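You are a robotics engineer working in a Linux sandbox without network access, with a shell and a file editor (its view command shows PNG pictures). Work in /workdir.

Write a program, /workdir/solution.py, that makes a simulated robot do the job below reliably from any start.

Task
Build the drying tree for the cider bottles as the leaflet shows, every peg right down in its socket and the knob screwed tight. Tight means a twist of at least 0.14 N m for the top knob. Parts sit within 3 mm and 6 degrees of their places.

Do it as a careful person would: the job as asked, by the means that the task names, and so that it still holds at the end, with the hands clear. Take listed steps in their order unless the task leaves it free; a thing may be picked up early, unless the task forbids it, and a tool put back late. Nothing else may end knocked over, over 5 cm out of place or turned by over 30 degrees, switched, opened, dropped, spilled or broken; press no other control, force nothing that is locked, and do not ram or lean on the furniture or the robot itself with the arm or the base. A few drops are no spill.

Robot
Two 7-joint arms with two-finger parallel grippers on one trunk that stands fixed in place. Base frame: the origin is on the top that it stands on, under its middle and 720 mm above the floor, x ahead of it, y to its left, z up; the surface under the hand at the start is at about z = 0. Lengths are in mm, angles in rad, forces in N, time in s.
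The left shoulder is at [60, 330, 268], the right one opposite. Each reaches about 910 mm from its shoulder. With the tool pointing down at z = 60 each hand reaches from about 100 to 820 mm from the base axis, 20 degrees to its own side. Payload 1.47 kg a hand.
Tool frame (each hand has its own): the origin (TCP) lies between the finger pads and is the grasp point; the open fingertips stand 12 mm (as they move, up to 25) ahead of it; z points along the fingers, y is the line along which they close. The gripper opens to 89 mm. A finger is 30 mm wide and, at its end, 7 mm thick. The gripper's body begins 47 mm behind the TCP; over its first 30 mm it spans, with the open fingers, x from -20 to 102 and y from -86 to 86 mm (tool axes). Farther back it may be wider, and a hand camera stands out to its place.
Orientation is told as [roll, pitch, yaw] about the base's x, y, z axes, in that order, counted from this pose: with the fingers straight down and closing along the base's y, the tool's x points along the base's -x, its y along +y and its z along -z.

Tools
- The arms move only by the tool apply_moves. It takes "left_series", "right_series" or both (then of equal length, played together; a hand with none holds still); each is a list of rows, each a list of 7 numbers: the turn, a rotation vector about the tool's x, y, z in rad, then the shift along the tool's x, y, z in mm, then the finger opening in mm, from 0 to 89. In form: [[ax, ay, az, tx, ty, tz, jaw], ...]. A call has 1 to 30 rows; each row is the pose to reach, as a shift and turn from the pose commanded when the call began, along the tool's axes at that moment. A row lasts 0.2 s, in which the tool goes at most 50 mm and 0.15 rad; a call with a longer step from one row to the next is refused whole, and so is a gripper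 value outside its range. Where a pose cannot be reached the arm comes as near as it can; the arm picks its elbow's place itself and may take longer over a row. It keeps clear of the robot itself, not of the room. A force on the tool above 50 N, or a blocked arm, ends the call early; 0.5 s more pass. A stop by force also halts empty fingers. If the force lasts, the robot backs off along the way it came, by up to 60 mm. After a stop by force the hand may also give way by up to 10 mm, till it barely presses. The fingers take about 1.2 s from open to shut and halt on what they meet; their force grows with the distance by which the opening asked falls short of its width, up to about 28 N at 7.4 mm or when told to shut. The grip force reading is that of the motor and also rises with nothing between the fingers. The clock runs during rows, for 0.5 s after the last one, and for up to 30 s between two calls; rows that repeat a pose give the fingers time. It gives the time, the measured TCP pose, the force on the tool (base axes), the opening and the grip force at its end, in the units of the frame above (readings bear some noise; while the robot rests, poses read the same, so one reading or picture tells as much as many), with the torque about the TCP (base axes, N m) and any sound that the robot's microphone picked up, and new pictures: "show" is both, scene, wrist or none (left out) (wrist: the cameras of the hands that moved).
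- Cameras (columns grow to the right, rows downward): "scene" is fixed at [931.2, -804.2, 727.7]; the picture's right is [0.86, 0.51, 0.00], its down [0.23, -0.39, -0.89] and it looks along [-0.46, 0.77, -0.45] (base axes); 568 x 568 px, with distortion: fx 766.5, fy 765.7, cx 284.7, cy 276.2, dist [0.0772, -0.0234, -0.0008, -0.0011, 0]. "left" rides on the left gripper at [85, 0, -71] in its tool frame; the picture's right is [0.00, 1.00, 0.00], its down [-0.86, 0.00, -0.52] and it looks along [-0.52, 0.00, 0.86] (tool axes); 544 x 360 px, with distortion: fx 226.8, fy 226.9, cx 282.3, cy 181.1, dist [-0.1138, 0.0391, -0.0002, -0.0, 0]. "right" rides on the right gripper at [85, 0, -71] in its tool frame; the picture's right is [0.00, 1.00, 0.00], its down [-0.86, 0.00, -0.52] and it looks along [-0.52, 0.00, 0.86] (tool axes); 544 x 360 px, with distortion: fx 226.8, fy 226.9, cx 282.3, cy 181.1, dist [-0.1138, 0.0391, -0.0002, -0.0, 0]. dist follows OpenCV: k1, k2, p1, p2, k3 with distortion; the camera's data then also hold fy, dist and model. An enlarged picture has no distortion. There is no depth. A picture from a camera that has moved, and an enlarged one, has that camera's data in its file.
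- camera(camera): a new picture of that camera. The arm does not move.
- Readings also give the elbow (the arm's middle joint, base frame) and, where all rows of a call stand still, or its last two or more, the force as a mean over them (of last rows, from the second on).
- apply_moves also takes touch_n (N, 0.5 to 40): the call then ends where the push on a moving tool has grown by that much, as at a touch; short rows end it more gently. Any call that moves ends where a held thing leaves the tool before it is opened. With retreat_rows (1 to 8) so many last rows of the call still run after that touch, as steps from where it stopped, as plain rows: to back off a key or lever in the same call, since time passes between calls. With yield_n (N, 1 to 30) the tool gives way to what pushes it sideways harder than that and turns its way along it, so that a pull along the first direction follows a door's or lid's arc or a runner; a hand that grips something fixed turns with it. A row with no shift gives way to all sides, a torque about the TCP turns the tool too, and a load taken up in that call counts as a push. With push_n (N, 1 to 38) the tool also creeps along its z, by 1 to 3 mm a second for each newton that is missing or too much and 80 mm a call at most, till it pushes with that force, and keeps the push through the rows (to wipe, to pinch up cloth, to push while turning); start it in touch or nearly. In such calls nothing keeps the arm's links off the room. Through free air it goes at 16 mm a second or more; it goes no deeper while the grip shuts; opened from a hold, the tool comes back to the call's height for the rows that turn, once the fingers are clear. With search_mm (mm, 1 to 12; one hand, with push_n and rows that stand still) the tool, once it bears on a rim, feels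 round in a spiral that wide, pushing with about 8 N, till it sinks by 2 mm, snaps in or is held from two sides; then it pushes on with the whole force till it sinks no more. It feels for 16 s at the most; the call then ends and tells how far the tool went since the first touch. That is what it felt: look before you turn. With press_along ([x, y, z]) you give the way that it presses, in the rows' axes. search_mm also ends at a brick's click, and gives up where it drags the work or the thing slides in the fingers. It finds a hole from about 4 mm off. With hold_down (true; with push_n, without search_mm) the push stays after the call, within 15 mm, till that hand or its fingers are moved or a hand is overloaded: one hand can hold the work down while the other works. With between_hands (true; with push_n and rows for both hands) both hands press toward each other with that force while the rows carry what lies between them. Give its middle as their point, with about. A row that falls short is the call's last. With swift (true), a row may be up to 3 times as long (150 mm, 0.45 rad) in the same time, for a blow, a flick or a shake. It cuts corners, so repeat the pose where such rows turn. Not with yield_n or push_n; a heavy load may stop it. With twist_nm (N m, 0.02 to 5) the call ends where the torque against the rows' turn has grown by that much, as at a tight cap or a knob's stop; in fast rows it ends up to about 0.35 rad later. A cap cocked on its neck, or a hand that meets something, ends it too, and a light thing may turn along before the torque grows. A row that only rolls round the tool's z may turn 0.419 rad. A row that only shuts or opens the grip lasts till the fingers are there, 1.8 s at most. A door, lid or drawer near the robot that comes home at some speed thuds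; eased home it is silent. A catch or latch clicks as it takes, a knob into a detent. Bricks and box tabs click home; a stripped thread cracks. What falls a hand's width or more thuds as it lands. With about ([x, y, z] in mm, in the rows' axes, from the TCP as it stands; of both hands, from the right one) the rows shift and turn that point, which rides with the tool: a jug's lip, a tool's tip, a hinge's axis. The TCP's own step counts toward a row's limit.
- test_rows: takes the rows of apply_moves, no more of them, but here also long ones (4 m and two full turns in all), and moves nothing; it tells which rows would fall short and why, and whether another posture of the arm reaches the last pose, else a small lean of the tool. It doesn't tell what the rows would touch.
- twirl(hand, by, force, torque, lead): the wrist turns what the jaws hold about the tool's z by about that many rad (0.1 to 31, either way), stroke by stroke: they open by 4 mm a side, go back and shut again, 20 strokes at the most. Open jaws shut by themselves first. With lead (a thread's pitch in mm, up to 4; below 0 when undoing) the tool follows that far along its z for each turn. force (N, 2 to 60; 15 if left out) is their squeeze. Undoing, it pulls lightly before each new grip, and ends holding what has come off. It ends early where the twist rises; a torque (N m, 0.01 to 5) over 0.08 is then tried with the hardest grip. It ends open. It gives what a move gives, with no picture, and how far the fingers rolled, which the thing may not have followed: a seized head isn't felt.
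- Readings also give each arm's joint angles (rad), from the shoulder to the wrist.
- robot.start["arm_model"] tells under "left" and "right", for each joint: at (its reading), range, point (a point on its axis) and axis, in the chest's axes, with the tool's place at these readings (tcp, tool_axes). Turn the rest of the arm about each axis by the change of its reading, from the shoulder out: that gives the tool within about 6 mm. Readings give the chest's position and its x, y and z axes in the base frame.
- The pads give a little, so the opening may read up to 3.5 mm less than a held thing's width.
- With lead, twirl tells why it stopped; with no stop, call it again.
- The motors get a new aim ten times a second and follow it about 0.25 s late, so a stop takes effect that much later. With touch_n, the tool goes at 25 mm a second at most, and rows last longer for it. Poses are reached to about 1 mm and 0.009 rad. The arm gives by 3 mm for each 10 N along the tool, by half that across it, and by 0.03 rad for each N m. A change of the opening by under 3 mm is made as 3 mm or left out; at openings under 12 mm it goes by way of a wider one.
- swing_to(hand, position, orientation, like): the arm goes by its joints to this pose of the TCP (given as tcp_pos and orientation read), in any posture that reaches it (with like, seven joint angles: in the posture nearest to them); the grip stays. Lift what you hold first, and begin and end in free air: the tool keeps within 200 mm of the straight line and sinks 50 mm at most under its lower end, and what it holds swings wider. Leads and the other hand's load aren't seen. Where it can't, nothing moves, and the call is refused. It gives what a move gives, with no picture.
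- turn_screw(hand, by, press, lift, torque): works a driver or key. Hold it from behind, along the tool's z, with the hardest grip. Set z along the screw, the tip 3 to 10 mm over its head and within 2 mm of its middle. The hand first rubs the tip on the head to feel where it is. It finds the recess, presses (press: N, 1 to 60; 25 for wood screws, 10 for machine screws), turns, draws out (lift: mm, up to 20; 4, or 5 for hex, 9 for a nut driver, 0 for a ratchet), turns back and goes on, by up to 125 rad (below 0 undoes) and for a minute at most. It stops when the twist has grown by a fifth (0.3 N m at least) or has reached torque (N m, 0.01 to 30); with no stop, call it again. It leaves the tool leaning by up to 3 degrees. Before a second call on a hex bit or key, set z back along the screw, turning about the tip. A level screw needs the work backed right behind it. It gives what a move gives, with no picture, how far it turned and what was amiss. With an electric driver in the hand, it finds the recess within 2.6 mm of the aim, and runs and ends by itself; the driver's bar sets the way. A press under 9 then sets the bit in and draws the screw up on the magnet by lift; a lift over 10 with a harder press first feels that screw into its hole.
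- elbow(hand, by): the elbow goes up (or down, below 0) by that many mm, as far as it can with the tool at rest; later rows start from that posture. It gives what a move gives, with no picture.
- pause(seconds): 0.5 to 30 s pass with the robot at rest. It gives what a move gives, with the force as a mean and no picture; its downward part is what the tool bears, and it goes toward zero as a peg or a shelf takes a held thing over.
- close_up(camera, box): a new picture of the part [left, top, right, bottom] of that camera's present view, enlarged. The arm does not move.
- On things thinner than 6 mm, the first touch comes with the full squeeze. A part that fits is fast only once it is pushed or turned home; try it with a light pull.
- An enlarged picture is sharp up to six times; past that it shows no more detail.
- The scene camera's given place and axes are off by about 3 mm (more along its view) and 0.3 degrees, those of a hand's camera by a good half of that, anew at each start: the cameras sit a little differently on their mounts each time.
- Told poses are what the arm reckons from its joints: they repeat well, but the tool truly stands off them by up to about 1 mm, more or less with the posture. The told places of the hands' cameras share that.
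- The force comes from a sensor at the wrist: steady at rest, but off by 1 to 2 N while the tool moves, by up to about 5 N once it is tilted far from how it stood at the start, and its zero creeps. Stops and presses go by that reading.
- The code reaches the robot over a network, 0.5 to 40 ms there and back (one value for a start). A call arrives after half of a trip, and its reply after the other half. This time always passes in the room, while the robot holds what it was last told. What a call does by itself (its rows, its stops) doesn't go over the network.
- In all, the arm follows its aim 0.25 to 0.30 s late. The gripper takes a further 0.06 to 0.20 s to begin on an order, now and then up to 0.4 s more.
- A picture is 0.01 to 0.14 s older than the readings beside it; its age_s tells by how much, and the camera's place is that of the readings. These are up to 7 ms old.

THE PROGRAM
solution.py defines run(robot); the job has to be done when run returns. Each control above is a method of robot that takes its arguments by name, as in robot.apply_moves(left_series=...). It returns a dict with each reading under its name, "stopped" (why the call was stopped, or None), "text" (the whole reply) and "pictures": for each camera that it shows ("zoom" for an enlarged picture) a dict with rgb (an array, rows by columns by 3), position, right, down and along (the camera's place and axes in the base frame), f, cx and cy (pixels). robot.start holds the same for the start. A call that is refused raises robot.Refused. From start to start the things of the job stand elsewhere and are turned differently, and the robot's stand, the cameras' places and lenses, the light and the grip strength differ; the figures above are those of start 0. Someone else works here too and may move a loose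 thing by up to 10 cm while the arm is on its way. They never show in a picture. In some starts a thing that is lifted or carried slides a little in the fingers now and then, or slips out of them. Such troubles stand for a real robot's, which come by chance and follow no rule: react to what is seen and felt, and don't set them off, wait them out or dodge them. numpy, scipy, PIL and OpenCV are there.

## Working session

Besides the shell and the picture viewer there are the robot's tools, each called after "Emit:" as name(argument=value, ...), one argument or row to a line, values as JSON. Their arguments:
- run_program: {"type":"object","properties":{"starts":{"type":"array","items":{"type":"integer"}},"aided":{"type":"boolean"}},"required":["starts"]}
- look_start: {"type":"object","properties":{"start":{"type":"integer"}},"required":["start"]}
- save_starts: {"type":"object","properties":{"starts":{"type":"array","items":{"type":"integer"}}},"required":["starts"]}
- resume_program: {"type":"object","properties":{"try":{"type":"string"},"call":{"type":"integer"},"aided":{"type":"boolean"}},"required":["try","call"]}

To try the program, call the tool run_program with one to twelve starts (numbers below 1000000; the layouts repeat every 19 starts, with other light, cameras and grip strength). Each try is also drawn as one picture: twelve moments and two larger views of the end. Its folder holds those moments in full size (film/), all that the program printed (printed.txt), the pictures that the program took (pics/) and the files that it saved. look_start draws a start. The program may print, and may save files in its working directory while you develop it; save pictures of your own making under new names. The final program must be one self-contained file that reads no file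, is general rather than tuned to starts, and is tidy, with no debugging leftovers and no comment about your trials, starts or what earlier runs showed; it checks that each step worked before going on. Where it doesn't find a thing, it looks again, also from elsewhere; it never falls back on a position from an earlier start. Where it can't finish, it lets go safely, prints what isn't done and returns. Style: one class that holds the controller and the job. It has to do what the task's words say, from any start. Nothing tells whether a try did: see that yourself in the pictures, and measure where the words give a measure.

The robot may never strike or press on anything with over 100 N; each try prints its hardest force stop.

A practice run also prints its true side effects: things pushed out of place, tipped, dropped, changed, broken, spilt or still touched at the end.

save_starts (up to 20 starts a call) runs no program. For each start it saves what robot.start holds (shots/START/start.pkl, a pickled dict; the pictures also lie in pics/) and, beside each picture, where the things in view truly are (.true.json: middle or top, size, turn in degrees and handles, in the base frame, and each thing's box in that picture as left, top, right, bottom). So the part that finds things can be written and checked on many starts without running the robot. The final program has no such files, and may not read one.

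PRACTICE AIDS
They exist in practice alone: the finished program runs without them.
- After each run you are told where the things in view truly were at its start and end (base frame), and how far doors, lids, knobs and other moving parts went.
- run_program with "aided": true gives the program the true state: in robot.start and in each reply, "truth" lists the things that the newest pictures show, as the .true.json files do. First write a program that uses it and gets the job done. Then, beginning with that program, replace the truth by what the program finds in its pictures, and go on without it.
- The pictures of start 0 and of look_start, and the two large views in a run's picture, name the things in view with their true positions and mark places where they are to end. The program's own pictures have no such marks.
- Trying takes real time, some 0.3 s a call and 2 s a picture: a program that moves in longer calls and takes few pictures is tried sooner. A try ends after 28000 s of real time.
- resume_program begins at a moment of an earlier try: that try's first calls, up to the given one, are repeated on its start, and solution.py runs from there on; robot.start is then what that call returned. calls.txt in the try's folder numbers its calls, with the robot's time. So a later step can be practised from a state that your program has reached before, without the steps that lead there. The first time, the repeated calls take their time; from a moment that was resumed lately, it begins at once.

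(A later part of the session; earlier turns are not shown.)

```bash
cd /workdir; cat src/a_head.py src/b_shapes.py src/c_class.py src/c_kin.py
```

```text
"""Builds the bottle drying tree: red tier, six pegs, green tier, knob, six more pegs.

Lengths are in mm and angles in rad. A pose is a 4 x 4 matrix in the base frame. Each part has its
origin in the middle of its foot and its z along its axis. Parts are found by their colour and
measured by fitting their edges in enlarged pictures; a held part is lined up with its seat by
measuring both with the same camera.
"""
import cv2
import numpy as np
from scipy.optimize import linear_sum_assignment
from scipy.spatial.transform import Rotation

HANDS = ("left", "right")
X, Y, Z = np.eye(3)
DOWN = np.diag([-1.0, 1.0, -1.0])  # tool axes at orientation [0, 0, 0]
SIXTH = np.pi / 3
NO_WAY = 1e3  # the cost of what can't be reached

# The parts.
HUB_TOP, HEX_H, TIER_H, STUD_H = 50.0, 20.0, 115.0, 10.0
SOCKET_TILT, MOUTH_R, MOUTH_Z, SOCKET_DEPTH = np.radians(35), 45.85, 45.0, 28.0
PEG_L, PEG_END_R = 120.0, 4.8
RACK_TOP = 29.0
RACK_HOLES = [(x, y, 6.0) for x in (-52, 0, 52) for y in (-26, 26)]
SPIGOT_PLAY = 0.06  # how far a tier can turn either way on its spigot
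THREAD_PITCH = 1.5

# The hand as balls (x, y, z, radius) in the tool frame, without the fingers.
HAND_BALLS = [(0, y, z, r) for y in (-24, 24) for z, r in ((-72, 29), (-118, 36))] + [
    (92, 0, -82, 24), (58, 0, -108, 14), (-36, 0, -98, 25), (0, 0, -168, 48), (0, 0, -238, 50)]
PALM = 46.3  # from the TCP back to the gripper's body
SELF_MARGIN = 13.0  # the least that the robot keeps between a hand and an arm
ARM_GIVE = 0.7  # at the most, in mm for each newton
# The robot's own mast and its clamp as capsules (end, end, radius).
MAST = [((0, 10, 100), (-165, 10, 700), 30), ((-165, 10, 700), (-150, 10, 830), 45),
        ((-110, 5, 105), (45, 5, 105), 28), ((0, 0, 0), (0, 0, 50), 58)]


# ---------------------------------------------------------------------- geometry

def unit(v):
    v = np.asarray(v, float)
    return v / np.maximum(np.linalg.norm(v, axis=-1, keepdims=True), 1e-12)


def turn(rotvec):
    return Rotation.from_rotvec(rotvec).as_matrix()


def frame(at=(0, 0, 0), axes=np.eye(3)):
    pose = np.eye(4)
    pose[:3, :3], pose[:3, 3] = axes, at
    return pose


def upright(at, yaw):
    return frame(at, turn(Z * yaw))


def nudge(move):
    """The pose for a shift and a rotation vector."""
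    return frame(move[:3], turn(move[3:]))


def place(pose, points):
    return np.asarray(points, float) @ pose[:3, :3].T + pose[:3, 3]


def inverse(pose):
    return frame(-pose[:3, :3].T @ pose[:3, 3], pose[:3, :3].T)


def shifted(pose, by):
    """The pose shifted along the base's axes."""
    return frame(pose[:3, 3] + by, pose[:3, :3])


def ahead(pose, mm):
    """The pose shifted along its own z."""
    return pose @ frame(Z * mm)


def rolled(pose, angle):
    """The pose turned about its own z."""
    return pose @ upright((0, 0, 0), angle)


def wrap(angle, period=2 * np.pi):
    return (angle + period / 2) % period - period / 2


def yaw_of(pose):
    return np.arctan2(pose[1, 0], pose[0, 0])


def tilt_of(pose):
    return np.arccos(np.clip(pose[2, 2], -1, 1))


def distance(pose, other):
    return np.linalg.norm(pose[:3, 3] - other[:3, 3])


def lattice(*ranges):
    return np.stack(np.meshgrid(*ranges, indexing="ij"), -1).astype(float)


def gap_to_capsules(points, capsules):
    """Distance of each point from the nearest of the capsules (end, end, radius)."""
    if not capsules:
        return np.full(points.shape[:-1], 1e3)
    a, b, r = (np.array(column, np.float32) for column in zip(*capsules))
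    flat, along = points.reshape(-1, 3).astype(np.float32), b - a
    length2 = (along ** 2).sum(1) + 1e-6
    reach = flat @ along.T - (a * along).sum(1)
    t = np.clip(reach / length2, 0, 1)
    to_a = (flat ** 2).sum(1)[:, None] - 2 * flat @ a.T + (a ** 2).sum(1)
    gaps = np.sqrt(np.maximum(to_a - t * (2 * reach - t * length2), 0)) - r
    return gaps.min(1).reshape(points.shape[:-1])


def hidden(points, eye, cylinders):
    """Which points lie behind one of the cylinders (end, end, radius), as seen from the eye."""
    a, b, r = (np.array(column, float) for column in zip(*cylinders))
    height, axis = np.linalg.norm(b - a, axis=1), unit(b - a)
    ray, start = unit(eye - points), points[:, None] - a
    start_z, ray_z = (start * axis).sum(2), ray @ axis.T + 1e-9
    slope = np.maximum(1 - ray_z ** 2, 1e-9)
    half = (start * ray[:, None]).sum(2) - start_z * ray_z
    root2 = half ** 2 - slope * ((start ** 2).sum(2) - start_z ** 2 - r ** 2)
    root, ends = np.sqrt(np.maximum(root2, 0)), np.sort([-start_z / ray_z, (height - start_z) / ray_z], 0)
    enters = np.maximum(np.maximum((-half - root) / slope, ends[0]), 1.0)
    leaves = np.minimum(np.minimum((root - half) / slope, ends[1]), np.linalg.norm(eye - points, axis=1)[:, None])
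    return ((root2 > 0) & (leaves > enters)).any(1)


def placed(pose, capsules):
    return [(place(pose, a), place(pose, b), r) for a, b, r in capsules]


def socket_seat(k):
    """Pose of a peg that is right down in socket k, in its tier's frame."""
    return ahead(upright((0, 0, 0), k * SIXTH) @ frame((MOUTH_R, 0, MOUTH_Z), turn(Y * SOCKET_TILT)), -SOCKET_DEPTH)


# ---------------------------------------------------------------------- shapes
# A shape has sharp edges (points and their directions), rods whose outlines show, solids that hide
# what lies behind them, a hull of capsules for the arms to avoid, and points inside and outside
# its coloured body. Its yaw repeats after the period.

def ring(radius, z, count, pose=np.eye(4)):
    angle = np.arange(count) * 2 * np.pi / count
    out = np.stack([np.cos(angle), np.sin(angle), 0 * angle], 1)
    return np.stack([place(pose, radius * out + z * Z), np.cross(Z, out) @ pose[:3, :3].T], 1)


def stroke(a, b, count):
    points = a + (np.arange(count)[:, None] + 0.5) / count * (b - a)
    return np.stack([points, np.tile(unit(b - a), (count, 1))], 1)


def loop(corners, count):
    corners = np.array(corners, float)
    return np.vstack([stroke(a, b, count) for a, b in zip(corners, np.roll(corners, -1, 0))])


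def polygon(radius, z, sides, count):
    return loop(ring(radius, z, sides)[:, 0], count)


def hexagon(foot):
    """Edges of the hexagonal spigot that a tier sits on."""
    return [polygon(10.4, foot + HEX_H, 6, 4), polygon(12.7, foot + HEX_H - 3, 6, 4), polygon(12.7, foot, 6, 3)]


def shape(edges, rods=(), solids=(), hull=(), inside=(), outside=(), period=0.0):
    edges = np.vstack(edges)
    return dict(edges=edges, rods=list(rods), solids=list(solids), hull=list(hull), period=period,
                inside=np.array(inside), outside=np.array(outside), size=np.linalg.norm(edges[:, 0, :2], axis=1).max())


def tier_shape(top_edges, top_r, top_h):
    mouths = [ahead(socket_seat(k), SOCKET_DEPTH) for k in range(6)]

    def sockets(start, end, radius):
        return [capsule for mouth in mouths for capsule in placed(mouth, [(Z * start, Z * end, radius)])]

    top = (Z * TIER_H, Z * (TIER_H + top_h - 3), top_r)
    return shape([ring(20, TIER_H, 20), ring(21, TIER_H - 1, 20), ring(21, 0.5, 24), *top_edges]
                 + [ring(r, 0, 16, mouth) for mouth in mouths for r in (9.8, 7.65)],
                 rods=[(Z * 45, Z * 112, 21), *sockets(-22, -1, 9.7)],
                 solids=[(Z, Z * (TIER_H - 1), 20.6), top, *sockets(-45, -0.3, 9.4)],
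                 hull=[(Z * 21, Z * (TIER_H - 10), 22), top, *sockets(-30, -4, 11)],
                 inside=[*ring(14, 20, 4)[:, 0], *ring(14, 65, 4)[:, 0], *ring(14, 105, 4)[:, 0], *ring(30, 30, 6)[:, 0]],
                 outside=ring(80, 30, 16)[:, 0], period=SIXTH)


def box(half_x, half_y, z):
    return [(half_x * i, half_y * j, z) for i, j in ((1, 1), (-1, 1), (-1, -1), (1, -1))]


HUB_EDGES = [ring(21, HUB_TOP, 24), ring(33.9, 8, 32), ring(21, 22, 16)]
HUB_SOLIDS = [(Z, Z * (HUB_TOP - 0.3), 20.6), (Z * HUB_TOP, Z * (HUB_TOP + HEX_H - 3), 10.8)]
RIM = ring(123, 16, 12)[:, 0]
SHAPES = {
    "dish": shape([*HUB_EDGES, ring(110.3, 7.7, 64), ring(119.2, 25.5, 64)], solids=HUB_SOLIDS,
                  hull=[(Z * 10, Z * 50, 22), *((a, b, 13) for a, b in zip(RIM, np.roll(RIM, 1, 0)))],
                  inside=[*ring(60, 24, 8)[:, 0], *ring(110, 24, 24)[:, 0]], outside=ring(135, 24, 24)[:, 0]),
    "hub": shape([*HUB_EDGES, *hexagon(HUB_TOP)], solids=HUB_SOLIDS, period=SIXTH),
    "red": tier_shape(hexagon(TIER_H), 10.8, HEX_H),
    "green": tier_shape([], 4.5, STUD_H + 3),
    "knob": shape([polygon(14, 36, 12, 3), polygon(19, 31, 12, 4), polygon(19, 17, 12, 4), ring(13, 0, 24)],
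                  solids=[(Z * 17.3, Z * 30.7, 18), (Z * 0.3, Z * 35.7, 12.7)], hull=[(Z * 18, Z * 20, 21)],
                  inside=[*ring(12, 30, 8)[:, 0], Z * 30, Z * 15], outside=ring(42, 15, 12)[:, 0], period=SIXTH / 2),
    "rack": shape([loop(box(75, 48, RACK_TOP), 24), loop(box(75, 48, 0), 12)]
                  + [ring(7.3, RACK_TOP, 12, frame((x, y, 0))) for x, y, _ in RACK_HOLES],
                  solids=[((-74, y, 15), (74, y, 15), 14.5) for y in (-33, -11, 11, 33)],
                  hull=[((-64, y, 15), (64, y, 15), 17) for y in (-33, 0, 33)],
                  inside=lattice((-68, -26, 26, 68), (-41, 0, 41), (RACK_TOP,)).reshape(-1, 3),
                  outside=loop(box(95, 68, 15), 6)[:, 0], period=np.pi),
    "peg": shape([ring(PEG_END_R, 0, 28), ring(PEG_END_R, PEG_L, 28)], rods=[(Z * 3, Z * (PEG_L - 3), 6)],
                 solids=[(Z * 3, Z * (PEG_L - 3), 5.8), (Z * 0.1, Z * (PEG_L - 0.1), 4.6)],
                 hull=[(Z * 5, Z * (PEG_L - 5), 6)]),
}
# Colours against the table's, as logarithms: red over green, blue over green, lightness and its spread.
COLOURS = {"dish": (-0.32, 0.36, -0.4, 1.2), "red": (1.28, -0.08, -1.0, 1.2), "green": (-0.72, -0.45, -1.2, 1.2),
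           "rack": (0.14, -0.28, 0.1, 0.5)}


def kind_of(name):
    return name.split()[0]


def shape_of(name):
    return SHAPES[kind_of(name)]


def outline(form, pose, eye, solids):
    """The edge points of a shape that can be seen from the eye, and their directions."""
    local_eye, edges = place(inverse(pose), eye), [form["edges"]]
    for a, b, radius in form["rods"]:
        axis = unit(b - a)
        toward = local_eye - a - axis * ((local_eye - a) @ axis)
        near = min(radius / np.linalg.norm(toward), 0.99)
        for side in (-1, 1):
            out = radius * (near * unit(toward) + side * np.sqrt(1 - near ** 2) * np.cross(axis, unit(toward)))
            edges.append(stroke(a + out, b + out, int(np.linalg.norm(b - a) / 6) + 1))
    edges = np.vstack(edges)
    points, directions = place(pose, edges[:, 0]), edges[:, 1] @ pose[:3, :3].T
    seen = ~hidden(points, eye, solids + placed(pose, form["solids"]))
    return points[seen], directions[seen]


# ---------------------------------------------------------------------- pictures

def seen_from(view, pose):
    return dict(view, pose=pose, eye=pose[:3, 3])


def project(view, points):
    """Pixels of the points; those that lie outside the lens's field get pixels far off the picture."""
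    local = (points - view["eye"]) @ view["pose"][:3, :3]
    flat = local[..., :2] / np.maximum(local[..., 2:], 1e-3)
    r2 = np.minimum((flat ** 2).sum(-1, keepdims=True), 4.0)
    return np.clip(flat * (1 + view["dist"][0] * r2 + view["dist"][1] * r2 ** 2) * view["f"] + view["c"], -1e4, 1e4)


def in_picture(view, pixels, margin=3):
    return ((pixels > margin) & (pixels < np.array(view["image"].shape[1::-1]) - 1 - margin)).all(-1)


def sample(image, pixels, border=cv2.BORDER_CONSTANT):
    return cv2.remap(image, pixels.astype(np.float32), None, cv2.INTER_LINEAR, borderMode=border)


def pixel_normals(view, points, directions):
    pixels = project(view, points)
    along = unit(project(view, points + 0.1 * directions) - pixels)
    return pixels, along[:, ::-1] * (-1, 1)


def colour_match(view, kind, ground):
    """How well each pixel matches the colour of a kind of part, from 0 to 1."""
    tone = np.log(view["image"] + 0.05)
    pixels = project(view, ground[::4, ::4])
    tone = tone - np.median(sample(tone, pixels)[in_picture(view, pixels)], 0)
    red, blue, light = tone[..., 0] - tone[..., 1], tone[..., 2] - tone[..., 1], tone.mean(2)
    if kind == "knob":
        return np.clip(-2.5 * light - 0.8, 0, 1) * np.clip(2.5 - 7 * np.hypot(red, blue - 0.08), 0, 1)
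    its_red, its_blue, its_light, spread = COLOURS[kind]
    along, across = np.array([red * its_red + blue * its_blue, red * its_blue - blue * its_red]) / (
        its_red ** 2 + its_blue ** 2)
    return np.clip(2.5 * along - 3.5 * abs(across) - 0.5, 0, 1) * np.exp(-((light - its_light) / spread) ** 4)


def likely_places(view, kind, height, reach=1000.0, step=5.0):
    """Poses, best first, at which the picture has a patch of a part's colour and size."""
    form, ground = SHAPES[kind], lattice(np.arange(-100, reach, step), np.arange(-reach, reach, step), (0,))[:, :, 0]
    match = colour_match(view, kind, ground).astype(np.float32)
    points = np.vstack([form["inside"], form["outside"]])
    weights = np.r_[np.full(len(form["inside"]), 1 / len(form["inside"])),
                    np.full(len(form["outside"]), -1 / len(form["outside"]))]
    layers = {z: sample(match, project(view, ground + (z + height) * Z)) for z in set(points[:, 2])}
    yaws = np.arange(0, np.pi, np.pi / 18) if form["period"] > SIXTH else [0.0]
    scores = np.array([cv2.blur(sum(
        weight * np.roll(layers[z], (-round(x / step), -round(y / step)), (0, 1))
        for weight, (x, y, _), z in zip(weights, points @ turn(Z * yaw).T, points[:, 2])), (3, 3)) for yaw in yaws])
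    found = []
    while scores.max() > 0.42 and len(found) < 3:
        k, i, j = np.unravel_index(scores.argmax(), scores.shape)
        found.append(upright(ground[i, j] + height * Z, yaws[k]))
        scores[:, np.linalg.norm(ground - ground[i, j], axis=2) < 40 + form["size"]] = 0
    return found


def edge_maps(view, slack):
    """For eight directions: how strong an edge lies within slack pixels of each pixel."""
    tone = np.sqrt(view["image"] + 0.01)
    dx, dy = cv2.Sobel(tone, -1, 1, 0) / 8, cv2.Sobel(tone, -1, 0, 1) / 8
    xx, xy, yy = (dx * dx).sum(2), (dx * dy).sum(2), (dy * dy).sum(2)
    across = [np.sqrt(np.maximum(xx * c * c + 2 * xy * c * s + yy * s * s, 0)).astype(np.float32)
              for c, s in ring(1, 0, 16)[:8, 0, :2]]
    near = cv2.getStructuringElement(cv2.MORPH_ELLIPSE, (2 * int(slack) + 1,) * 2)
    edges = [np.maximum(across[k] - 1.5 * across[k - 4], 0) for k in range(8)]
    return np.array([cv2.GaussianBlur(cv2.dilate(e / (e + 0.012), near), (0, 0), 0.5 + slack / 2) for e in edges])


def best_pose(view, form, poses, shifts, solids, step):
    """Of the poses, each with all the shifts, the one whose outline lies on the strongest edges."""
    maps = edge_maps(view, 0.5 * step * pixels_per_mm(view, poses[0]))
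    best, best_score = poses[0], 0.0
    for pose in poses:
        points, directions = outline(form, pose, view["eye"], solids)
        pixels, normals = pixel_normals(view, points, directions)
< truncated lines 335-376 >
...sets / reach) ** 2) ** -2, jacobian


def refined(move, spread, offsets, weights, jacobian):
    """One step of least squares for a move that is expected to be about as small as the spread."""
    stiffness, weighted = np.array(spread, float) ** -2, jacobian * weights
    return move + np.linalg.solve(weighted @ jacobian.T + np.diag(stiffness), weighted @ offsets - stiffness * move)


def share_on_edges(offsets):
    return (abs(offsets) < 1.2).sum() / max(len(offsets) + 5, 40)


def fit(view, form, pose, anchor, spread, solids, step):
    """Moves a pose about the anchor till its outline lies on the edges. Also returns the share of it that does."""
    move, first = np.zeros(6), max(3.0, 1.5 * step * pixels_per_mm(view, pose))
    for reach in [*np.geomspace(first, 2.5, 6), 2.5, 2.5]:
        moved = anchor @ nudge(move) @ inverse(anchor) @ pose
        equations = edge_equations(view, form, moved, [anchor], solids, reach)
        move = refined(move, spread, *equations)
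    return moved, share_on_edges(equations[0])


def fit_mount(views, form, pose):
    """The error of a camera's told pose, from views of one standing part, and the worst view's share on edges."""
    move, spread = np.zeros(12), (2, 2, 2, 0.004, 0.004, 0.004, 9, 9, 0.4, 0.002, 0.002, 1e-4)
    for reach in [*np.geomspace(12, 2.5, 6), 2.5, 2.5]:
        mount, moved = inverse(nudge(move[:6])), pose @ nudge(move[6:])
        offsets, weights, jacobians = zip(*(
            edge_equations(seen_from(view, view["pose"] @ mount), form, moved, [view["pose"], pose], solids, reach)
            for view, solids in views))
        move = refined(move, spread, np.hstack(offsets), np.hstack(weights) / 4, np.hstack(jacobians))
    return mount, min(map(share_on_edges, offsets))

# ---------------------------------------------------------------------- grips

PEGS = [f"peg {i}" for i in range(12)]
ROLLS = np.arange(12) * np.pi / 6
TILTS = (0.0, -0.3, 0.3, -0.6, 0.6, -0.8)  # between the tool and a part's axis, for when a straight grip is out of reach
# For each kind of part: the TCP's height on it, its width there and the opening to come with.
GRIPS = {"red": (100, 42, 89), "green": (100, 42, 89), "knob": (38, 36.7, 70), "peg": (105, 12, 36)}
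# What each part goes on, and its pose there.
SEATS = {"red": ("dish", upright(Z * HUB_TOP, SIXTH / 2)), "green": ("red", upright(Z * TIER_H, SIXTH / 2)),
         "knob": ("green", frame(Z * TIER_H))}
# How far above its seat a part first meets what it goes on.
ENTRY = {"red": HEX_H, "green": HEX_H, "knob": STUD_H, "peg": SOCKET_DEPTH}
STROKE = 2.6  # of the wrist on the knob; a longer one would draw the elbow outward
KNOB_TORQUE = 0.22  # N m
# Where a hand looks when something is missing.
SURVEY = [("right", (250, -100, 0)), ("left", (550, 250, 0)), ("left", (300, 100, 0)), ("left", (300, 600, 0)),
          ("right", (500, -200, 0)), ("left", (750, 450, 0)), ("right", (650, 0, 0)), ("right", (250, -450, 0))]


def grip_on(name, tilt, roll=0.0):
    """Pose of the tool that grips a part, in the part's frame. The knob is taken by its flats."""
    return upright(Z * GRIPS[kind_of(name)][0], roll + np.pi / 12 * (name == "knob")) @ frame(axes=turn(Y * tilt) @ DOWN)


def grip_tilt(grip):
    """The tilt of a tool pose against the z of the frame that it is given in."""
    return np.arctan2(grip[2, 0], -grip[2, 2])


def palm_on_peg(tilt, roll):
    """Pose of the tool whose palm lies on a peg's top, in the peg's frame."""
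    top = (PEG_L - GRIPS["peg"][0]) * np.cos(tilt) + PEG_END_R * abs(np.sin(tilt))
    return ahead(grip_on("peg", tilt, roll), PALM - top)


class BottleTree:
    """The controller and the job. A step that fails raises RuntimeError and is then tried afresh."""

    def __init__(self, robot):
        self.robot, self.state = robot, dict(robot.start)
        self.jaw = dict.fromkeys(HANDS, 89.0)
        self.arms = {hand: self.read_arm(hand) for hand in HANDS}
        self.mount = {camera: np.eye(4) for camera in (*HANDS, "scene")}  # errors of the cameras' told poses
        self.lens = {hand: (self.view(hand, robot.start["pictures"][hand]), self.pose(hand)) for hand in HANDS}
        self.missing = ["dish", "red", "green", "knob", "rack 0", "rack 1"]
        # Each part's holder (the table, a hand or another part) and its pose on that holder.
        self.parts = {name: ("table", frame(Z * -5000)) for name in self.missing}
        self.parts.update({peg: (f"rack {i // 6}", frame(RACK_HOLES[i % 6])) for i, peg in enumerate(PEGS)})
        self.ground = {}  # where each part was last seen on the table
        self.at_work = None
        self.way_out = None  # the free pose from which the hand at work went in
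        self.shunned = []  # such poses from which something went wrong
        self.proud = None  # a peg in its socket that may not be right down yet
        self.dice = np.random.default_rng(0)

    # ------------------------------------------------------------------ where things are

    def where(self, name):
        if name == "table":
            return np.eye(4)
        if name in HANDS:
            return self.pose(name)
        holder, local = self.parts[name]
        return self.where(holder) @ local

    def note(self, name, pose, holder=None):
        holder = holder or self.parts[name][0]
        self.parts[name] = holder, inverse(self.where(holder)) @ pose

    def lowest(self, name):
        """The part at the bottom of the stack that this one is in."""
        holder = self.parts[name][0]
        return self.lowest(holder) if holder in self.parts else name

    def on(self, holder):
        return [name for name in self.parts if self.parts[name][0] == holder]

    def capsules(self, which, skip):
        """The hulls or the solids of all parts but those to skip."""
        return [capsule for name in self.parts if name not in skip
                for capsule in placed(self.where(name), shape_of(name)[which])]

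    def clear_ground(self):
        """Strips of table, from the dish to the other parts, on which nothing unknown stands."""
        if "dish" not in self.ground:
            return []
        dish = self.ground["dish"][:3, 3] * (1, 1, 0)
        return [(dish, dish, 130)] + [
            (dish, point * (1, 1, 0), 60) for name, pose in self.ground.items()
            for point in place(pose, RACK_HOLES if kind_of(name) == "rack" else [(0, 0, 0)])]

    # ------------------------------------------------------------------ arm model

    def read_arm(self, hand):
        """Joint axes and a hull of balls for one arm, in the base frame at its first readings."""
        model = self.robot.start["arm_model"][hand]
        chest = frame(self.state["chest position"], np.array(self.state["chest axes"]).T)
        point, axis = place(chest, model["point"]), unit(np.array(model["axis"]) @ chest[:3, :3].T)
        tool = chest @ frame(model["tcp"], Rotation.from_matrix(np.transpose(model["tool_axes"])).as_matrix())
        shoulder, elbow, wrist, side = point[0], point[3], point[5], np.sign(axis[0, 2])
        bend, bulge = wrist + axis[4] * ((elbow - wrist) @ axis[4]), shoulder + 60 * side * axis[1]
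        chains = [(0, shoulder * (1, 1, 0), shoulder, 50, 6),
                  (2, bulge, bulge + 0.3 * (point[2] - shoulder), 52, 2),
                  (3, (shoulder + point[2]) / 2, point[2], 54, 3),
                  (3, elbow - 55 * axis[3], elbow + 55 * axis[3], 52, 3),
                  (4, bend, (bend + 3 * wrist) / 4, 50, 5),
                  (5, wrist - 30 * axis[5], wrist + 30 * axis[5], 50, 2)]
        balls = [(link, p, r) for link, a, b, r, n in chains for p in np.linspace(a, b, n)]
        return dict(at=np.array(model["at"]), limits=np.array(model["range"]), point=point, axis=axis,
                    tool=tool, side=side, link=np.array([b[0] for b in balls]),
                    centre=np.array([b[1] for b in balls]), radius=np.array([b[2] for b in balls], float))

    def links(self, hand, joints):
        """For n postures: how each link has moved from the model's posture, n x 8 x 4 x 4."""
        arm = self.arms[hand]
        angles = np.atleast_2d(joints) - arm["at"]
        moved = np.tile(np.eye(4), (len(angles), 8, 1, 1))
        for i in range(7):
            step = np.tile(np.eye(4), (len(angles), 1, 1))
            step[:, :3, :3] = turn(angles[:, i, None] * arm["axis"][i])
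            step[:, :3, 3] = arm["point"][i] - step[:, :3, :3] @ arm["point"][i]
            moved[:, i + 1] = moved[:, i] @ step
        return moved

    def tool_at(self, hand, joints):
        return self.links(hand, joints)[:, 7] @ self.arms[hand]["tool"]

    def solve(self, hand, poses, joints, rounds=25):
        """Postures near the given ones that reach the poses, and which of them do."""
        arm, joints = self.arms[hand], np.array(joints, float)
        for _ in range(rounds):
            moved = self.links(hand, joints)
            tool = moved[:, 7] @ arm["tool"]
            spin = Rotation.from_matrix(poses[:, :3, :3] @ tool[:, :3, :3].transpose(0, 2, 1)).as_rotvec()
            miss = np.hstack([(poses[:, :3, 3] - tool[:, :3, 3]) / 300, spin])
            axis = np.einsum("nkij,kj->nki", moved[:, :7, :3, :3], arm["axis"])
            point = np.einsum("nkij,kj->nki", moved[:, :7, :3, :3], arm["point"]) + moved[:, :7, :3, 3]
            jacobian = np.concatenate([np.cross(axis, tool[:, None, :3, 3] - point) / 300, axis], 2)
            inner = jacobian.transpose(0, 2, 1) @ jacobian + 2e-3 * np.eye(6)
            step = (jacobian @ np.linalg.solve(inner, miss[..., None]))[..., 0]
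            joints += step / np.maximum(1, np.abs(step).max(1, keepdims=True) / 0.5)
            joints[:, :6] = np.clip(joints[:, :6], *arm["limits"][:6].T)
        return joints, np.linalg.norm(miss, axis=1) < 3e-3

    def hull(self, hand, joints, loaded=True):
        """Centres (n x m x 3) and radii of the balls round the arm, the hand, its fingers and its load."""
        arm, jaw, moved = self.arms[hand], self.jaw[hand], self.links(hand, joints)
        load = [capsule for name in self.on(hand) if loaded
                for capsule in placed(self.parts[name][1], shape_of(name)["hull"])]
        if self.on(hand):
            jaw = self.state[hand + "_grip_width"]
        carried = np.array(HAND_BALLS + [ball for side in (-1, 1) for ball in (
            (0, side * (46 + 0.3 * jaw), -35 - 0.3 * jaw, 15), (0, side * (16 + jaw / 2), -22, 18),
            (-8, side * (6 + jaw / 2), 14 - jaw / 8, 12), (8, side * (6 + jaw / 2), 14 - jaw / 8, 12))] + [
            (*p, r + 2) for a, b, r in load for p in np.linspace(a, b, int(np.linalg.norm(b - a) / 22) + 2)], float)
        moved = moved[:, np.r_[arm["link"], np.full(len(carried), 7)]]
        centre = np.vstack([arm["centre"], place(arm["tool"], carried[:, :3])])
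        return (np.einsum("nkij,kj->nki", moved[..., :3, :3], centre) + moved[..., :3, 3],
                np.r_[arm["radius"], carried[:, 3]])

    def balls(self, hand, joints=None):
        """The hull of an arm as capsules."""
        centres, radii = self.hull(hand, self.joints(hand) if joints is None else joints)
        return [(p, p, r) for centre in centres for p, r in zip(centre, radii)]

    def clearance(self, hand, joints, working=None, alone=False):
        """Least room round the arm in each posture.

        The part it is working on doesn't count, and the fingers then need less room. Alone, only the
        other arm's column counts.
        """
        centre, radius = self.hull(hand, joints, not working)
        link = self.arms[hand]["link"]
        column, elbow, fingers = (link == 0).sum(), np.argmax(link == 4) - 3, len(link) + len(HAND_BALLS)
        other = [(a, b, r + SELF_MARGIN) for a, b, r in self.balls(HANDS[hand == "left"])]
        apart = gap_to_capsules(centre[:, column:], MAST + other[:column if alone else None]) - radius[column:]
        folded = np.linalg.norm(centre[:, len(link):, None] - centre[:, None, :elbow], axis=3)
        folded -= radius[:elbow] + SELF_MARGIN
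        outer = centre[:, elbow:]
        room = np.minimum(gap_to_capsules(outer, self.capsules("hull", [working, *self.on(hand)])),
                          self.room_over_table(outer)) - radius[elbow:]
        if working:
            room[:, fingers - elbow:] *= 3
        return np.minimum(np.minimum(apart.min(1), room.min(1)), (folded.min(2) - radius[len(link):]).min(1))

    def room_over_table(self, points):
        """Room above the table. Away from the parts, where the leaflet may lean, it counts as filled."""
        height, aside = points[..., 2], gap_to_capsules(points * (1, 1, 0), self.clear_ground())
        return np.minimum(height, np.maximum(height - 280, 0.5 * height - 0.87 * aside + 25))

    def strain(self, hand, joints):
        """Cost of postures: near a limit, with a straight wrist or elbow, or with the elbow swung out."""
        arm = self.arms[hand]
        spare = np.minimum(joints - arm["limits"][:, 0], arm["limits"][:, 1] - joints)
        cost = (np.maximum(0, 0.6 - spare) ** 2).sum(1) * 12 + NO_WAY * (spare.min(1) < 0.1)
        cost += 12 * np.maximum(0, 0.6 - joints[:, 5]) ** 2 + 12 * np.maximum(0, 0.8 - joints[:, 3]) ** 2
        return cost + 0.4 * joints[:, 2] ** 2 + 0.3 * joints[:, 4] ** 2 + 0.05 * joints[:, 6] ** 2

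    def postures(self, hand, courses, working=None, alone=False):
        """For each course (a few poses passed in turn): its best postures and their cost."""
        arm, courses = self.arms[hand], np.array(courses)
        swivels = (-0.9, -0.4, 0, 0.4, 0.9)
        poses = np.repeat(courses, len(swivels), 0)
        wrist = poses[:, 0, :3, 3] - 240 * poses[:, 0, :3, 2] - arm["point"][0]
        bearing, swivel = np.arctan2(wrist[:, 1], wrist[:, 0]), np.tile(swivels, len(courses))
        joints = np.tile([0, 0, 0, 1.7, 0, 1.3, 0], (len(poses), 1))
        joints[:, 0], joints[:, 2] = arm["side"] * (bearing + swivel), -arm["side"] * swivel
        joints[:, 6] = wrap(arm["side"] * (bearing - np.arctan2(poses[:, 0, 1, 0], poses[:, 0, 0, 0])))
        cost, passed = np.zeros(len(poses)), []
        for i in range(poses.shape[1]):
            joints, reached = self.solve(hand, poses[:, i], joints, 10 if i else 20)
            if i == 0:
                joints[:, 6] = wrap(joints[:, 6])
            room = self.clearance(hand, joints, working if i else None, alone)
            cramped = (np.maximum(0, 45 - room) / 20) ** 2 + (np.clip(18 - room, 0, 18) / 4) ** 2
            cost = np.maximum(cost, self.strain(hand, joints) + cramped + NO_WAY * (~reached | (room < 4)))
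            passed.append(joints)
        for pose in self.shunned:
            cost += 30 * (np.linalg.norm((poses[:, 0] - pose) * (1, 1, 1, 0.005), axis=(1, 2)) < 0.25)
        best = np.arange(len(courses)) * len(swivels) + cost.reshape(-1, len(swivels)).argmin(1)
        return np.stack(passed, 1)[best], cost[best]
```

```bash
cd /workdir; sed -n 183,240p src/b_shapes.py; cat src/d_move.py src/e_see.py
```

```text
def best_pose(view, form, poses, shifts, solids, step):
    """Of the poses, each with all the shifts, the one whose outline lies on the strongest edges."""
    maps = edge_maps(view, 0.5 * step * pixels_per_mm(view, poses[0]))
    best, best_score = poses[0], 0.0
    for pose in poses:
        points, directions = outline(form, pose, view["eye"], solids)
        pixels, normals = pixel_normals(view, points, directions)
        bins = np.round(np.arctan2(normals[:, 1], normals[:, 0]) * 8 / np.pi).astype(int) % 8
        pixels = project(view, points + shifts[:, None])
        column, row = np.moveaxis(np.round(np.clip(pixels, 0, np.array(maps.shape[:0:-1]) - 1)).astype(int), 2, 0)
        scores = (maps[bins, row, column] * in_picture(view, pixels)).sum(1) / (len(points) + 10)
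        if scores.max() > best_score:
            best, best_score = shifted(pose, shifts[scores.argmax()]), scores.max()
    return best


def pixels_per_mm(view, pose):
    return view["f"][0] / np.linalg.norm(place(pose, Z * 40) - view["eye"])


def edge_offsets(view, pixels, normals, reach):
    """How far along its normal each pixel is from the nearest clear edge, or NaN."""
    offsets = np.arange(-reach - 1, reach + 1.1, 0.5)
    across = pixels[:, None] + normals[:, None] * offsets[:, None]
    profile = sum(sample(view["image"], across + aside * normals[:, None, ::-1] * (1, -1), cv2.BORDER_REPLICATE)
                  for aside in (-1.5, 0, 1.5)) / 3
    slope = np.linalg.norm(profile[:, 2:] - profile[:, :-2], axis=2)
    before, here, after = slope[:, :-2], slope[:, 1:-1], slope[:, 2:]
    clear = (here >= before) & (here > after) & (here > 0.024 * np.sqrt(profile[:, 2:-2].mean(2) + 0.01))
    worth = clear * np.sqrt(here) * np.exp(-(offsets[2:-2] / reach) ** 2)
    peak = offsets[2:-2] + 0.25 * (before - after) / np.minimum(before - 2 * here + after, -1e-9)
    return np.where(worth.max(1) > 0, peak[np.arange(len(pixels)), worth.argmax(1)], np.nan)


def edge_equations(view, form, pose, anchors, solids, reach):
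    """Compares an outline with the picture's edges.

    Returns how far each point is from an edge, its weight, and how it moves for a shift and a turn
    about the axes of each anchor.
    """
    points, directions = outline(form, pose, view["eye"], solids)
    pixels, normals = pixel_normals(view, points, directions)
    shown = in_picture(view, pixels)
    points, pixels, normals = points[shown], pixels[shown], normals[shown]
    offsets = np.nan_to_num(edge_offsets(view, pixels, normals, reach), nan=1e3) if shown.any() else np.zeros(0)
    ways = [way for anchor in anchors for way in (
        *anchor[:3, :3].T, *(np.cross(axis, points - anchor[:3, 3]) for axis in anchor[:3, :3].T))]
    jacobian = np.array([((project(view, points + 1e-3 * way) - pixels) * normals).sum(1) / 1e-3 for way in ways])
    return offsets, (1 + (3 * offsets / reach) ** 2) ** -2, jacobian


def refined(move, spread, offsets, weights, jacobian):
    """One step of least squares for a move that is expected to be about as small as the spread."""
    stiffness, weighted = np.array(spread, float) ** -2, jacobian * weights
    return move + np.linalg.solve(weighted @ jacobian.T + np.diag(stiffness), weighted @ offsets - stiffness * move)



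    # ------------------------------------------------------------------ moving

    def call(self, control, **arguments):
        reply = getattr(self.robot, control)(**arguments)
        self.state.update(reply)
        return reply

    def pose(self, hand):
        axes = Rotation.from_euler("xyz", self.state[hand + "_orientation"]).as_matrix() @ DOWN
        return frame(self.state[hand + "_tcp_pos"], axes)

    def joints(self, hand):
        return np.array(self.state[hand + "_joint angles"])

    def line(self, hand, goal, pace=30.0, settle=1, **options):
        """Goes straight to the goal at pace mm a row. Returns why it stopped early, or None."""
        step = inverse(self.pose(hand)) @ goal
        shift, spin = step[:3, 3], Rotation.from_matrix(step[:3, :3]).as_rotvec()
        count = int(np.clip(np.ceil(max(np.linalg.norm(shift) / pace, np.linalg.norm(spin) / 0.12)), 1, 30 - settle))
        shares = [*np.arange(1, count + 1) / count] + [1.0] * settle
        rows = [[*(share * spin).tolist(), *(share * shift).tolist(), float(self.jaw[hand])] for share in shares]
        stopped = self.call("apply_moves", **{hand + "_series": rows}, **options)["stopped"]
        self.check_load(hand)
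        return stopped

    def move(self, hand, goal, **options):
        """A straight move that has to get there. An arm that had given under a load takes a second go."""
        stopped = self.line(hand, goal, **options)
        if not stopped and distance(self.pose(hand), goal) > 2.5:
            stopped = self.line(hand, goal, **options)
        if stopped or distance(self.pose(hand), goal) > 8:
            raise RuntimeError(f"the {hand} hand did not get through ({stopped or 'out of reach'})")

    def set_jaw(self, hand, opening):
        """Opens or shuts the fingers and returns their opening."""
        self.jaw[hand] = opening
        self.call("apply_moves", **{hand + "_series": [[0.0] * 6 + [float(opening)]] * 2})
        return self.state[hand + "_grip_width"]

    def route(self, hand, goal):
        """Postures that lead to the goal posture with room all along the way, or None."""
        start, limits = self.joints(hand), self.arms[hand]["limits"]
        ends = self.clearance(hand, np.array([start, goal]))
        shares = np.linspace(0, 1, 13)[:, None]

        def flaws(routes):
            legs = routes[:, :-1, None] * (1 - shares) + routes[:, 1:, None] * shares
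            ways = legs.reshape(len(routes), -1, 7)
            room = self.clearance(hand, ways.reshape(-1, 7)).reshape(ways.shape[:2])
            gone = np.cumsum(np.linalg.norm(np.diff(ways, axis=1, prepend=ways[:, :1]), axis=2), 1)
            wanted = np.minimum(35, np.minimum(ends[0] - 4 + 25 * gone, ends[1] - 4 + 25 * (gone[:, -1:] - gone)))
            return np.maximum(0, wanted - room).max(1) + 0.5 * gone[:, -1], (wanted - room).max(1)

        routes, best_cost = np.linspace(start, goal, 4)[None], np.inf
        for attempt in range(10):
            cost, lack = flaws(routes)
            if cost.min() < best_cost:
                best, best_cost, best_lack = routes[cost.argmin()], cost.min(), lack[cost.argmin()]
            if best_lack <= 0:
                return best[1:] if attempt else best[-1:]
            routes = np.repeat(best[None], 24, 0)
            spread = self.dice.uniform(0.1, 1, (24, 1, 1)) * (0.4, 0.4, 0.2, 0.4, 0.3, 0.4, 0.5)
            routes[:, 1:3] += spread * (self.dice.normal(size=(24, 1, 7)) + 0.6 * self.dice.normal(size=(24, 2, 7)))
            routes[:, 1:3] = np.clip(routes[:, 1:3], limits[:, 0] + 0.15, limits[:, 1] - 0.15)
        return best[1:] if best_lack < 12 else None

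    def swing(self, hand, goal, joints, splits=3):
        """Goes by the joints to a posture; a way that the robot finds too curved is taken in halves."""
        angles = Rotation.from_matrix(goal[:3, :3] @ DOWN).as_euler("xyz")
        try:
            stopped = self.call("swing_to", hand=hand, position=goal[:3, 3].tolist(), orientation=angles.tolist(),
                                like=joints.tolist())["stopped"]
        except self.robot.Refused as refusal:
            if not splits:
                raise RuntimeError(f"the {hand} arm can't swing there ({refusal})") from refusal
            half = (self.joints(hand) + joints) / 2
            self.swing(hand, self.tool_at(hand, half)[0], half, splits - 1)
            self.swing(hand, goal, joints, splits - 1)
        else:
            self.check_load(hand)
            if stopped:
                raise RuntimeError(f"the {hand} arm was stopped ({stopped})")

    def travel(self, hand, courses, joints, cost):
        """Takes the hand through free air to the start of the cheapest course it finds a way to."""
        cost = cost + 0.1 * np.linalg.norm(joints[:, 0] - self.joints(hand), axis=1)
        for i in np.argsort(cost)[:4]:
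            route = self.route(hand, joints[i, 0]) if cost[i] < NO_WAY else None
            if route is not None:
                for via in route[:-1]:
                    self.swing(hand, self.tool_at(hand, via)[0], via)
                self.swing(hand, courses[i][0], route[-1])
                return i
        raise RuntimeError(f"the {hand} arm finds no free way")

    def make_way(self, hand, others):
        """Parks an arm high on its own side, with its shoulder turned clear of the other arm's balls."""
        arm, swivels = self.arms[hand], np.array([0, -1, 1, -2, 2, 2.6, -2.6])
        bearing = -arm["side"] * np.pi / 4
        at = arm["point"][0] * (1, 1, 0) + turn(Z * bearing) @ (340, 0, 420)
        courses = np.tile(frame(at, turn(Z * (bearing + np.pi)) @ DOWN), (len(swivels), 1, 1, 1))
        joints = np.tile([0, -0.3, 0, 1.9, 0, 1.6, 0], (len(swivels), 1))
        joints[:, 0], joints[:, 2] = arm["side"] * bearing + swivels, -swivels
        joints, reached = self.solve(hand, courses[:, 0], joints)
        centre, radius = self.hull(hand, np.vstack([joints, self.joints(hand)]))
        room = np.minimum((gap_to_capsules(centre, others) - radius)[:, (arm["link"] == 0).sum():].min(1), 55)
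        if self.at_work == hand or room[-1] < room.max() - 5:
            cost = 2 * abs(swivels) - room[:-1] + 2 * NO_WAY * (~reached | (self.clearance(hand, joints) < 20))
            self.travel(hand, courses, joints[:, None], cost)

    def approach(self, hand, courses, working=None, extra=0.0):
        """Takes the hand to the start of the best of the courses and returns which that is."""
        joints, cost = self.postures(hand, courses, working, alone=True)
        if cost.min() < NO_WAY:
            self.way_out = None
            self.make_way(HANDS[hand == "left"], self.balls(hand, joints[(cost + extra).argmin()]))
            self.at_work = hand
            joints, cost = self.postures(hand, courses, working)
        chosen = self.travel(hand, courses, joints, cost + extra)
        self.way_out = courses[chosen][0]
        return chosen

    # ------------------------------------------------------------------ seeing

    def view(self, camera, picture):
        axes = Rotation.from_matrix([picture["right"], picture["down"], picture["along"]]).as_matrix().T
        view = dict(camera=camera, f=np.array([picture["f"], picture.get("fy", picture["f"])]),
                    c=np.array([picture["cx"], picture["cy"]]), dist=picture.get("dist", (0, 0)),
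                    image=cv2.GaussianBlur(picture["rgb"].astype(np.float32) / 255, (0, 0), 0.7))
        return seen_from(view, frame(picture["position"], axes) @ self.mount[camera])

    def wide(self, camera):
        return self.view(camera, self.call("camera", camera=camera)["pictures"][camera])

    def zoom(self, hand, names, margin=15.0, form=None):
        """An enlarged picture of the parts, with a margin round them."""
        lens, tool = self.lens[hand]
        points = np.vstack([place(self.where(name), (form or shape_of(name))["edges"][:, 0]) for name in names])
        points = (points[:, None] + margin * np.vstack([np.eye(3), -np.eye(3)])).reshape(-1, 3)
        size = np.array(lens["image"].shape[1::-1])
        pixels = np.clip(project(lens, place(tool @ inverse(self.pose(hand)), points)), 0, size)
        half = np.maximum(np.ptp(pixels, axis=0) / 2, size / 10)
        middle = np.clip((pixels.min(0) + pixels.max(0)) / 2, half, size - half)
        corners = np.clip([middle - half, middle + half], 0, size).astype(int)
        return self.view(hand, self.call("close_up", camera=hand, box=corners.ravel().tolist())["pictures"]["zoom"])

    def screens(self, view, name):
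        """The solids that may hide a part in a view: the other parts, the fingers and the other arm."""
        solids = self.capsules("solids", [name])
        for hand in HANDS:
            if hand != view["camera"]:
                solids += [(p - 0.8 * r * Z, p + 0.8 * r * Z, r) for p, _, r in self.balls(hand)]
                continue
            half = self.state[hand + "_grip_width"] / 2
            tip = 25 - 13 * (half / 44.5) ** 2
            solids += placed(self.pose(hand), [rod for side in (-1, 1) for rod in (
                *(((x, side * (half + 5), tip - 40), (x, side * (half + 5), tip + 1), 6.5) for x in (-10, 0, 10)),
                *(((x, side * (half + 12), tip - 60), (x, side * (half + 10), tip - 6), 7) for x in (-9, 9)),
                ((0, side * (half + 22), tip - 32), (0, side * 45, -65), 19))])
        return solids

    def standing(self, name):
        """A part's pose, set upright at the height of what it stands on."""
        pose = self.where(name)
        height = {"dish": HUB_TOP, "red": HUB_TOP + TIER_H, "green": HUB_TOP + 2 * TIER_H}.get(self.parts[name][0], 0)
        return upright((*pose[:2, 3], height), yaw_of(pose))

    def measure(self, view, name, span=14.0, form=None):
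        """Looks for a standing part within span of where it is thought to be and notes its pose."""
        form, pose, solids = form or shape_of(name), self.standing(name), self.screens(view, name)
        step = max(1.5, span / 8)
        steps, play = np.arange(-span, span + 0.1, step), form["period"] / 2 if form["period"] <= SIXTH else span / 90
        turns = np.linspace(-play, play, 2 * int(np.ceil(play * form["size"] / step / 1.5)) + 1)
        found = best_pose(view, form, [rolled(pose, angle) for angle in turns],
                          lattice(steps, steps, (0,)).reshape(-1, 3), solids, step)
        sway = 0.003 if self.parts[name][0] == "table" else 0.008
        found, share = fit(view, form, found, found, (5, 5, 2, sway, sway, 0.1), solids, step)
        if share < 0.5:
            return False
        self.note(name, rolled(found, wrap(yaw_of(found) - yaw_of(pose), form["period"] or np.pi)
                               + yaw_of(pose) - yaw_of(found)))
        if self.parts[name][0] == "table":
            self.ground[name] = found
        return True

    def measure_lean(self, view, peg):
        """Notes how a peg leans in its rack."""
        rack, local = self.parts[peg]
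        pose, solids = self.where(rack) @ frame(np.round(local[:3, 3] / 26) * 26 * (1, 1, 0) + 6 * Z), self.screens(view, peg)
        pivot = ahead(pose, 12)
        leans = lattice(*[np.linspace(-0.1, 0.1, 9)] * 2, (0,)).reshape(-1, 3)
        for poses in ([pose], [pivot @ frame(axes=turn(lean)) @ frame(Z * -12) for lean in leans]):
            found = best_pose(view, SHAPES["peg"], poses, np.zeros((1, 3)), solids, 2.0)
            found, share = fit(view, SHAPES["peg"], found, pivot, (0.5, 0.5, 0.3, 0.02, 0.02, 1e-3), solids, 2.0)
            if share > 0.45:
                self.note(peg, found)
                return
        self.note(peg, pose)

    def measure_load(self, view, hand):
        """Notes how the held part sits in the fingers: it may have slid and turned between the pads."""
        name, = self.on(hand)
        form, pose, tool, solids = shape_of(name), self.where(name), self.pose(hand), self.screens(view, name)
        spread = (1.5, 1, 5, 0.01, 0.05, 0.02)
        found, share = fit(view, form, pose, tool, spread, solids, 2.0)
        poses = [tool @ frame(axes=turn(Y * angle)) @ self.parts[name][1] for angle in np.arange(-0.3, 0.31, 0.025)]
        shifts = lattice((-6, -4, -2, 0, 2, 4, 6), (0,), np.arange(-16, 17, 2)).reshape(-1, 3) @ tool[:3, :3].T
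        slid, its_share = fit(view, form, best_pose(view, form, poses, shifts, solids, 2.0), tool, spread, solids, 2.0)
        if its_share > share + 0.08:
            found, share = slid, its_share
        if share > 0.35:
            self.note(name, found)
        return share > 0.35

    def spot(self, hand):
        """Looks for the missing parts in all that a hand's camera sees."""
        view = self.wide(hand)
        for name in list(self.missing):
            last = self.where(name)
            for pose in self.candidates(view, name):
                period = shape_of(name)["period"]
                self.note(name, rolled(pose, yaw_of(last) - yaw_of(pose) + wrap(yaw_of(pose) - yaw_of(last), np.pi)
                                       * (period > SIXTH)))
                if self.measure(self.zoom(hand, [name], 25), name, 24):
                    self.missing.remove(name)
                    break
            else:
                self.note(name, last)

    def candidates(self, view, name):
        """Where a view suggests a missing part is, leaving out the other parts' places and the robot."""
        taken = [self.where(other) for other in self.on("table") if other not in self.missing]
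        robot = [solid for solid in self.screens(view, name) if solid[0][2] > 150] + MAST
        return [pose for pose in likely_places(view, kind_of(name), 0.0)
                if all(distance(pose, other) > 60 for other in taken)
                and not hidden(place(pose, [Z * 25]), view["eye"], robot)[0]]

    def hover(self, hand, point, height):
        """Brings a hand's camera over a point, or to its side where that is out of reach."""
        offsets = [(side, roll) for side in (0, -130, 130, -260, 260) for roll in ROLLS]
        courses = [[frame(point, turn(Z * roll) @ DOWN) @ frame((-50, side, -height))] for side, roll in offsets]
        self.approach(hand, courses, extra=np.array([abs(side) / 60 for side, _ in offsets]))

    def find(self, hands=HANDS):
        """Looks for the missing parts: from where the hands are, where the scene camera suggests, and all over."""
        for hand in hands:
            if self.missing:
                self.spot(hand)
        if not self.missing:
            return
        scene = self.wide("scene")
        hints = [self.ground[name][:3, 3] for name in self.missing if name in self.ground]
        hints += [pose[:3, 3] for name in self.missing for pose in self.candidates(scene, name)[:1]]
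        for hand, point in [("left" if point[1] > 0 else "right", point) for point in hints] + SURVEY:
            try:
                self.hover(hand, point, 390)
            except RuntimeError:
                continue
            self.spot(hand)
            if not self.missing:
                return
        raise RuntimeError("not found: " + ", ".join(self.missing))

    def sight(self, hand, name):
        """Measures a part, or the rack that it stands in, from where the hand is. Says whether it was there."""
        holder = self.parts[name][0]
        if kind_of(holder) != "rack":
            return self.measure(self.zoom(hand, [name]), name)
        view = self.zoom(hand, [name, holder], 8)
        if not self.measure(view, holder):
            return False
        self.measure_lean(view, name)
        return True

    def inspect(self, hand, name):
        """Measures a part from above, searching for it if it has been moved."""
        for _ in range(3):
            lowest = self.lowest(name)
            if lowest in self.missing:
                self.find([hand])
            height = max([place(self.where(other), Z * 130)[2] for other in self.parts if self.lowest(other) == lowest])
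            self.hover(hand, self.where(name)[:3, 3] * (1, 1, 0), height + (150 if self.on(hand) else 100))
            if self.sight(hand, name) and (name != "dish" or self.read_hub(hand)):
                return
            self.missing.append(lowest)
        raise RuntimeError(f"can't make out the {name}")

    def read_hub(self, hand):
        """Measures how the dish's spigot is turned."""
        dish = self.where("dish")
        if not self.measure(self.zoom(hand, ["dish"], 8, SHAPES["hub"]), "dish", 4.5, SHAPES["hub"]):
            return False
        self.note("dish", rolled(dish, yaw_of(self.where("dish")) - yaw_of(dish)))
        return True

    def calibrate(self, hand):
        """Finds the error of a hand camera's told pose from views of the dish at several heights and rolls."""
        stops = ((240, 0), (240, 2.1), (135, 3.2), (135, 1.6), (135, 0))
        courses = [[frame(self.where("dish")[:3, 3] + up * Z, turn(Z * (roll + by)) @ DOWN) for up, by in stops]
                   for roll in ROLLS]
        views = []
        for pose in courses[self.approach(hand, courses)]:
            self.move(hand, pose)
            view = self.zoom(hand, ["dish"], 8)
            if not self.measure(view, "dish"):
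                self.lose("dish")
            views.append((view, self.screens(view, "dish")))
        mount, share = fit_mount(views, SHAPES["dish"], self.standing("dish"))
        if share < 0.5:
            raise RuntimeError(f"the {hand} camera's views of the dish disagree")
        self.mount[hand] = self.mount[hand] @ mount
```

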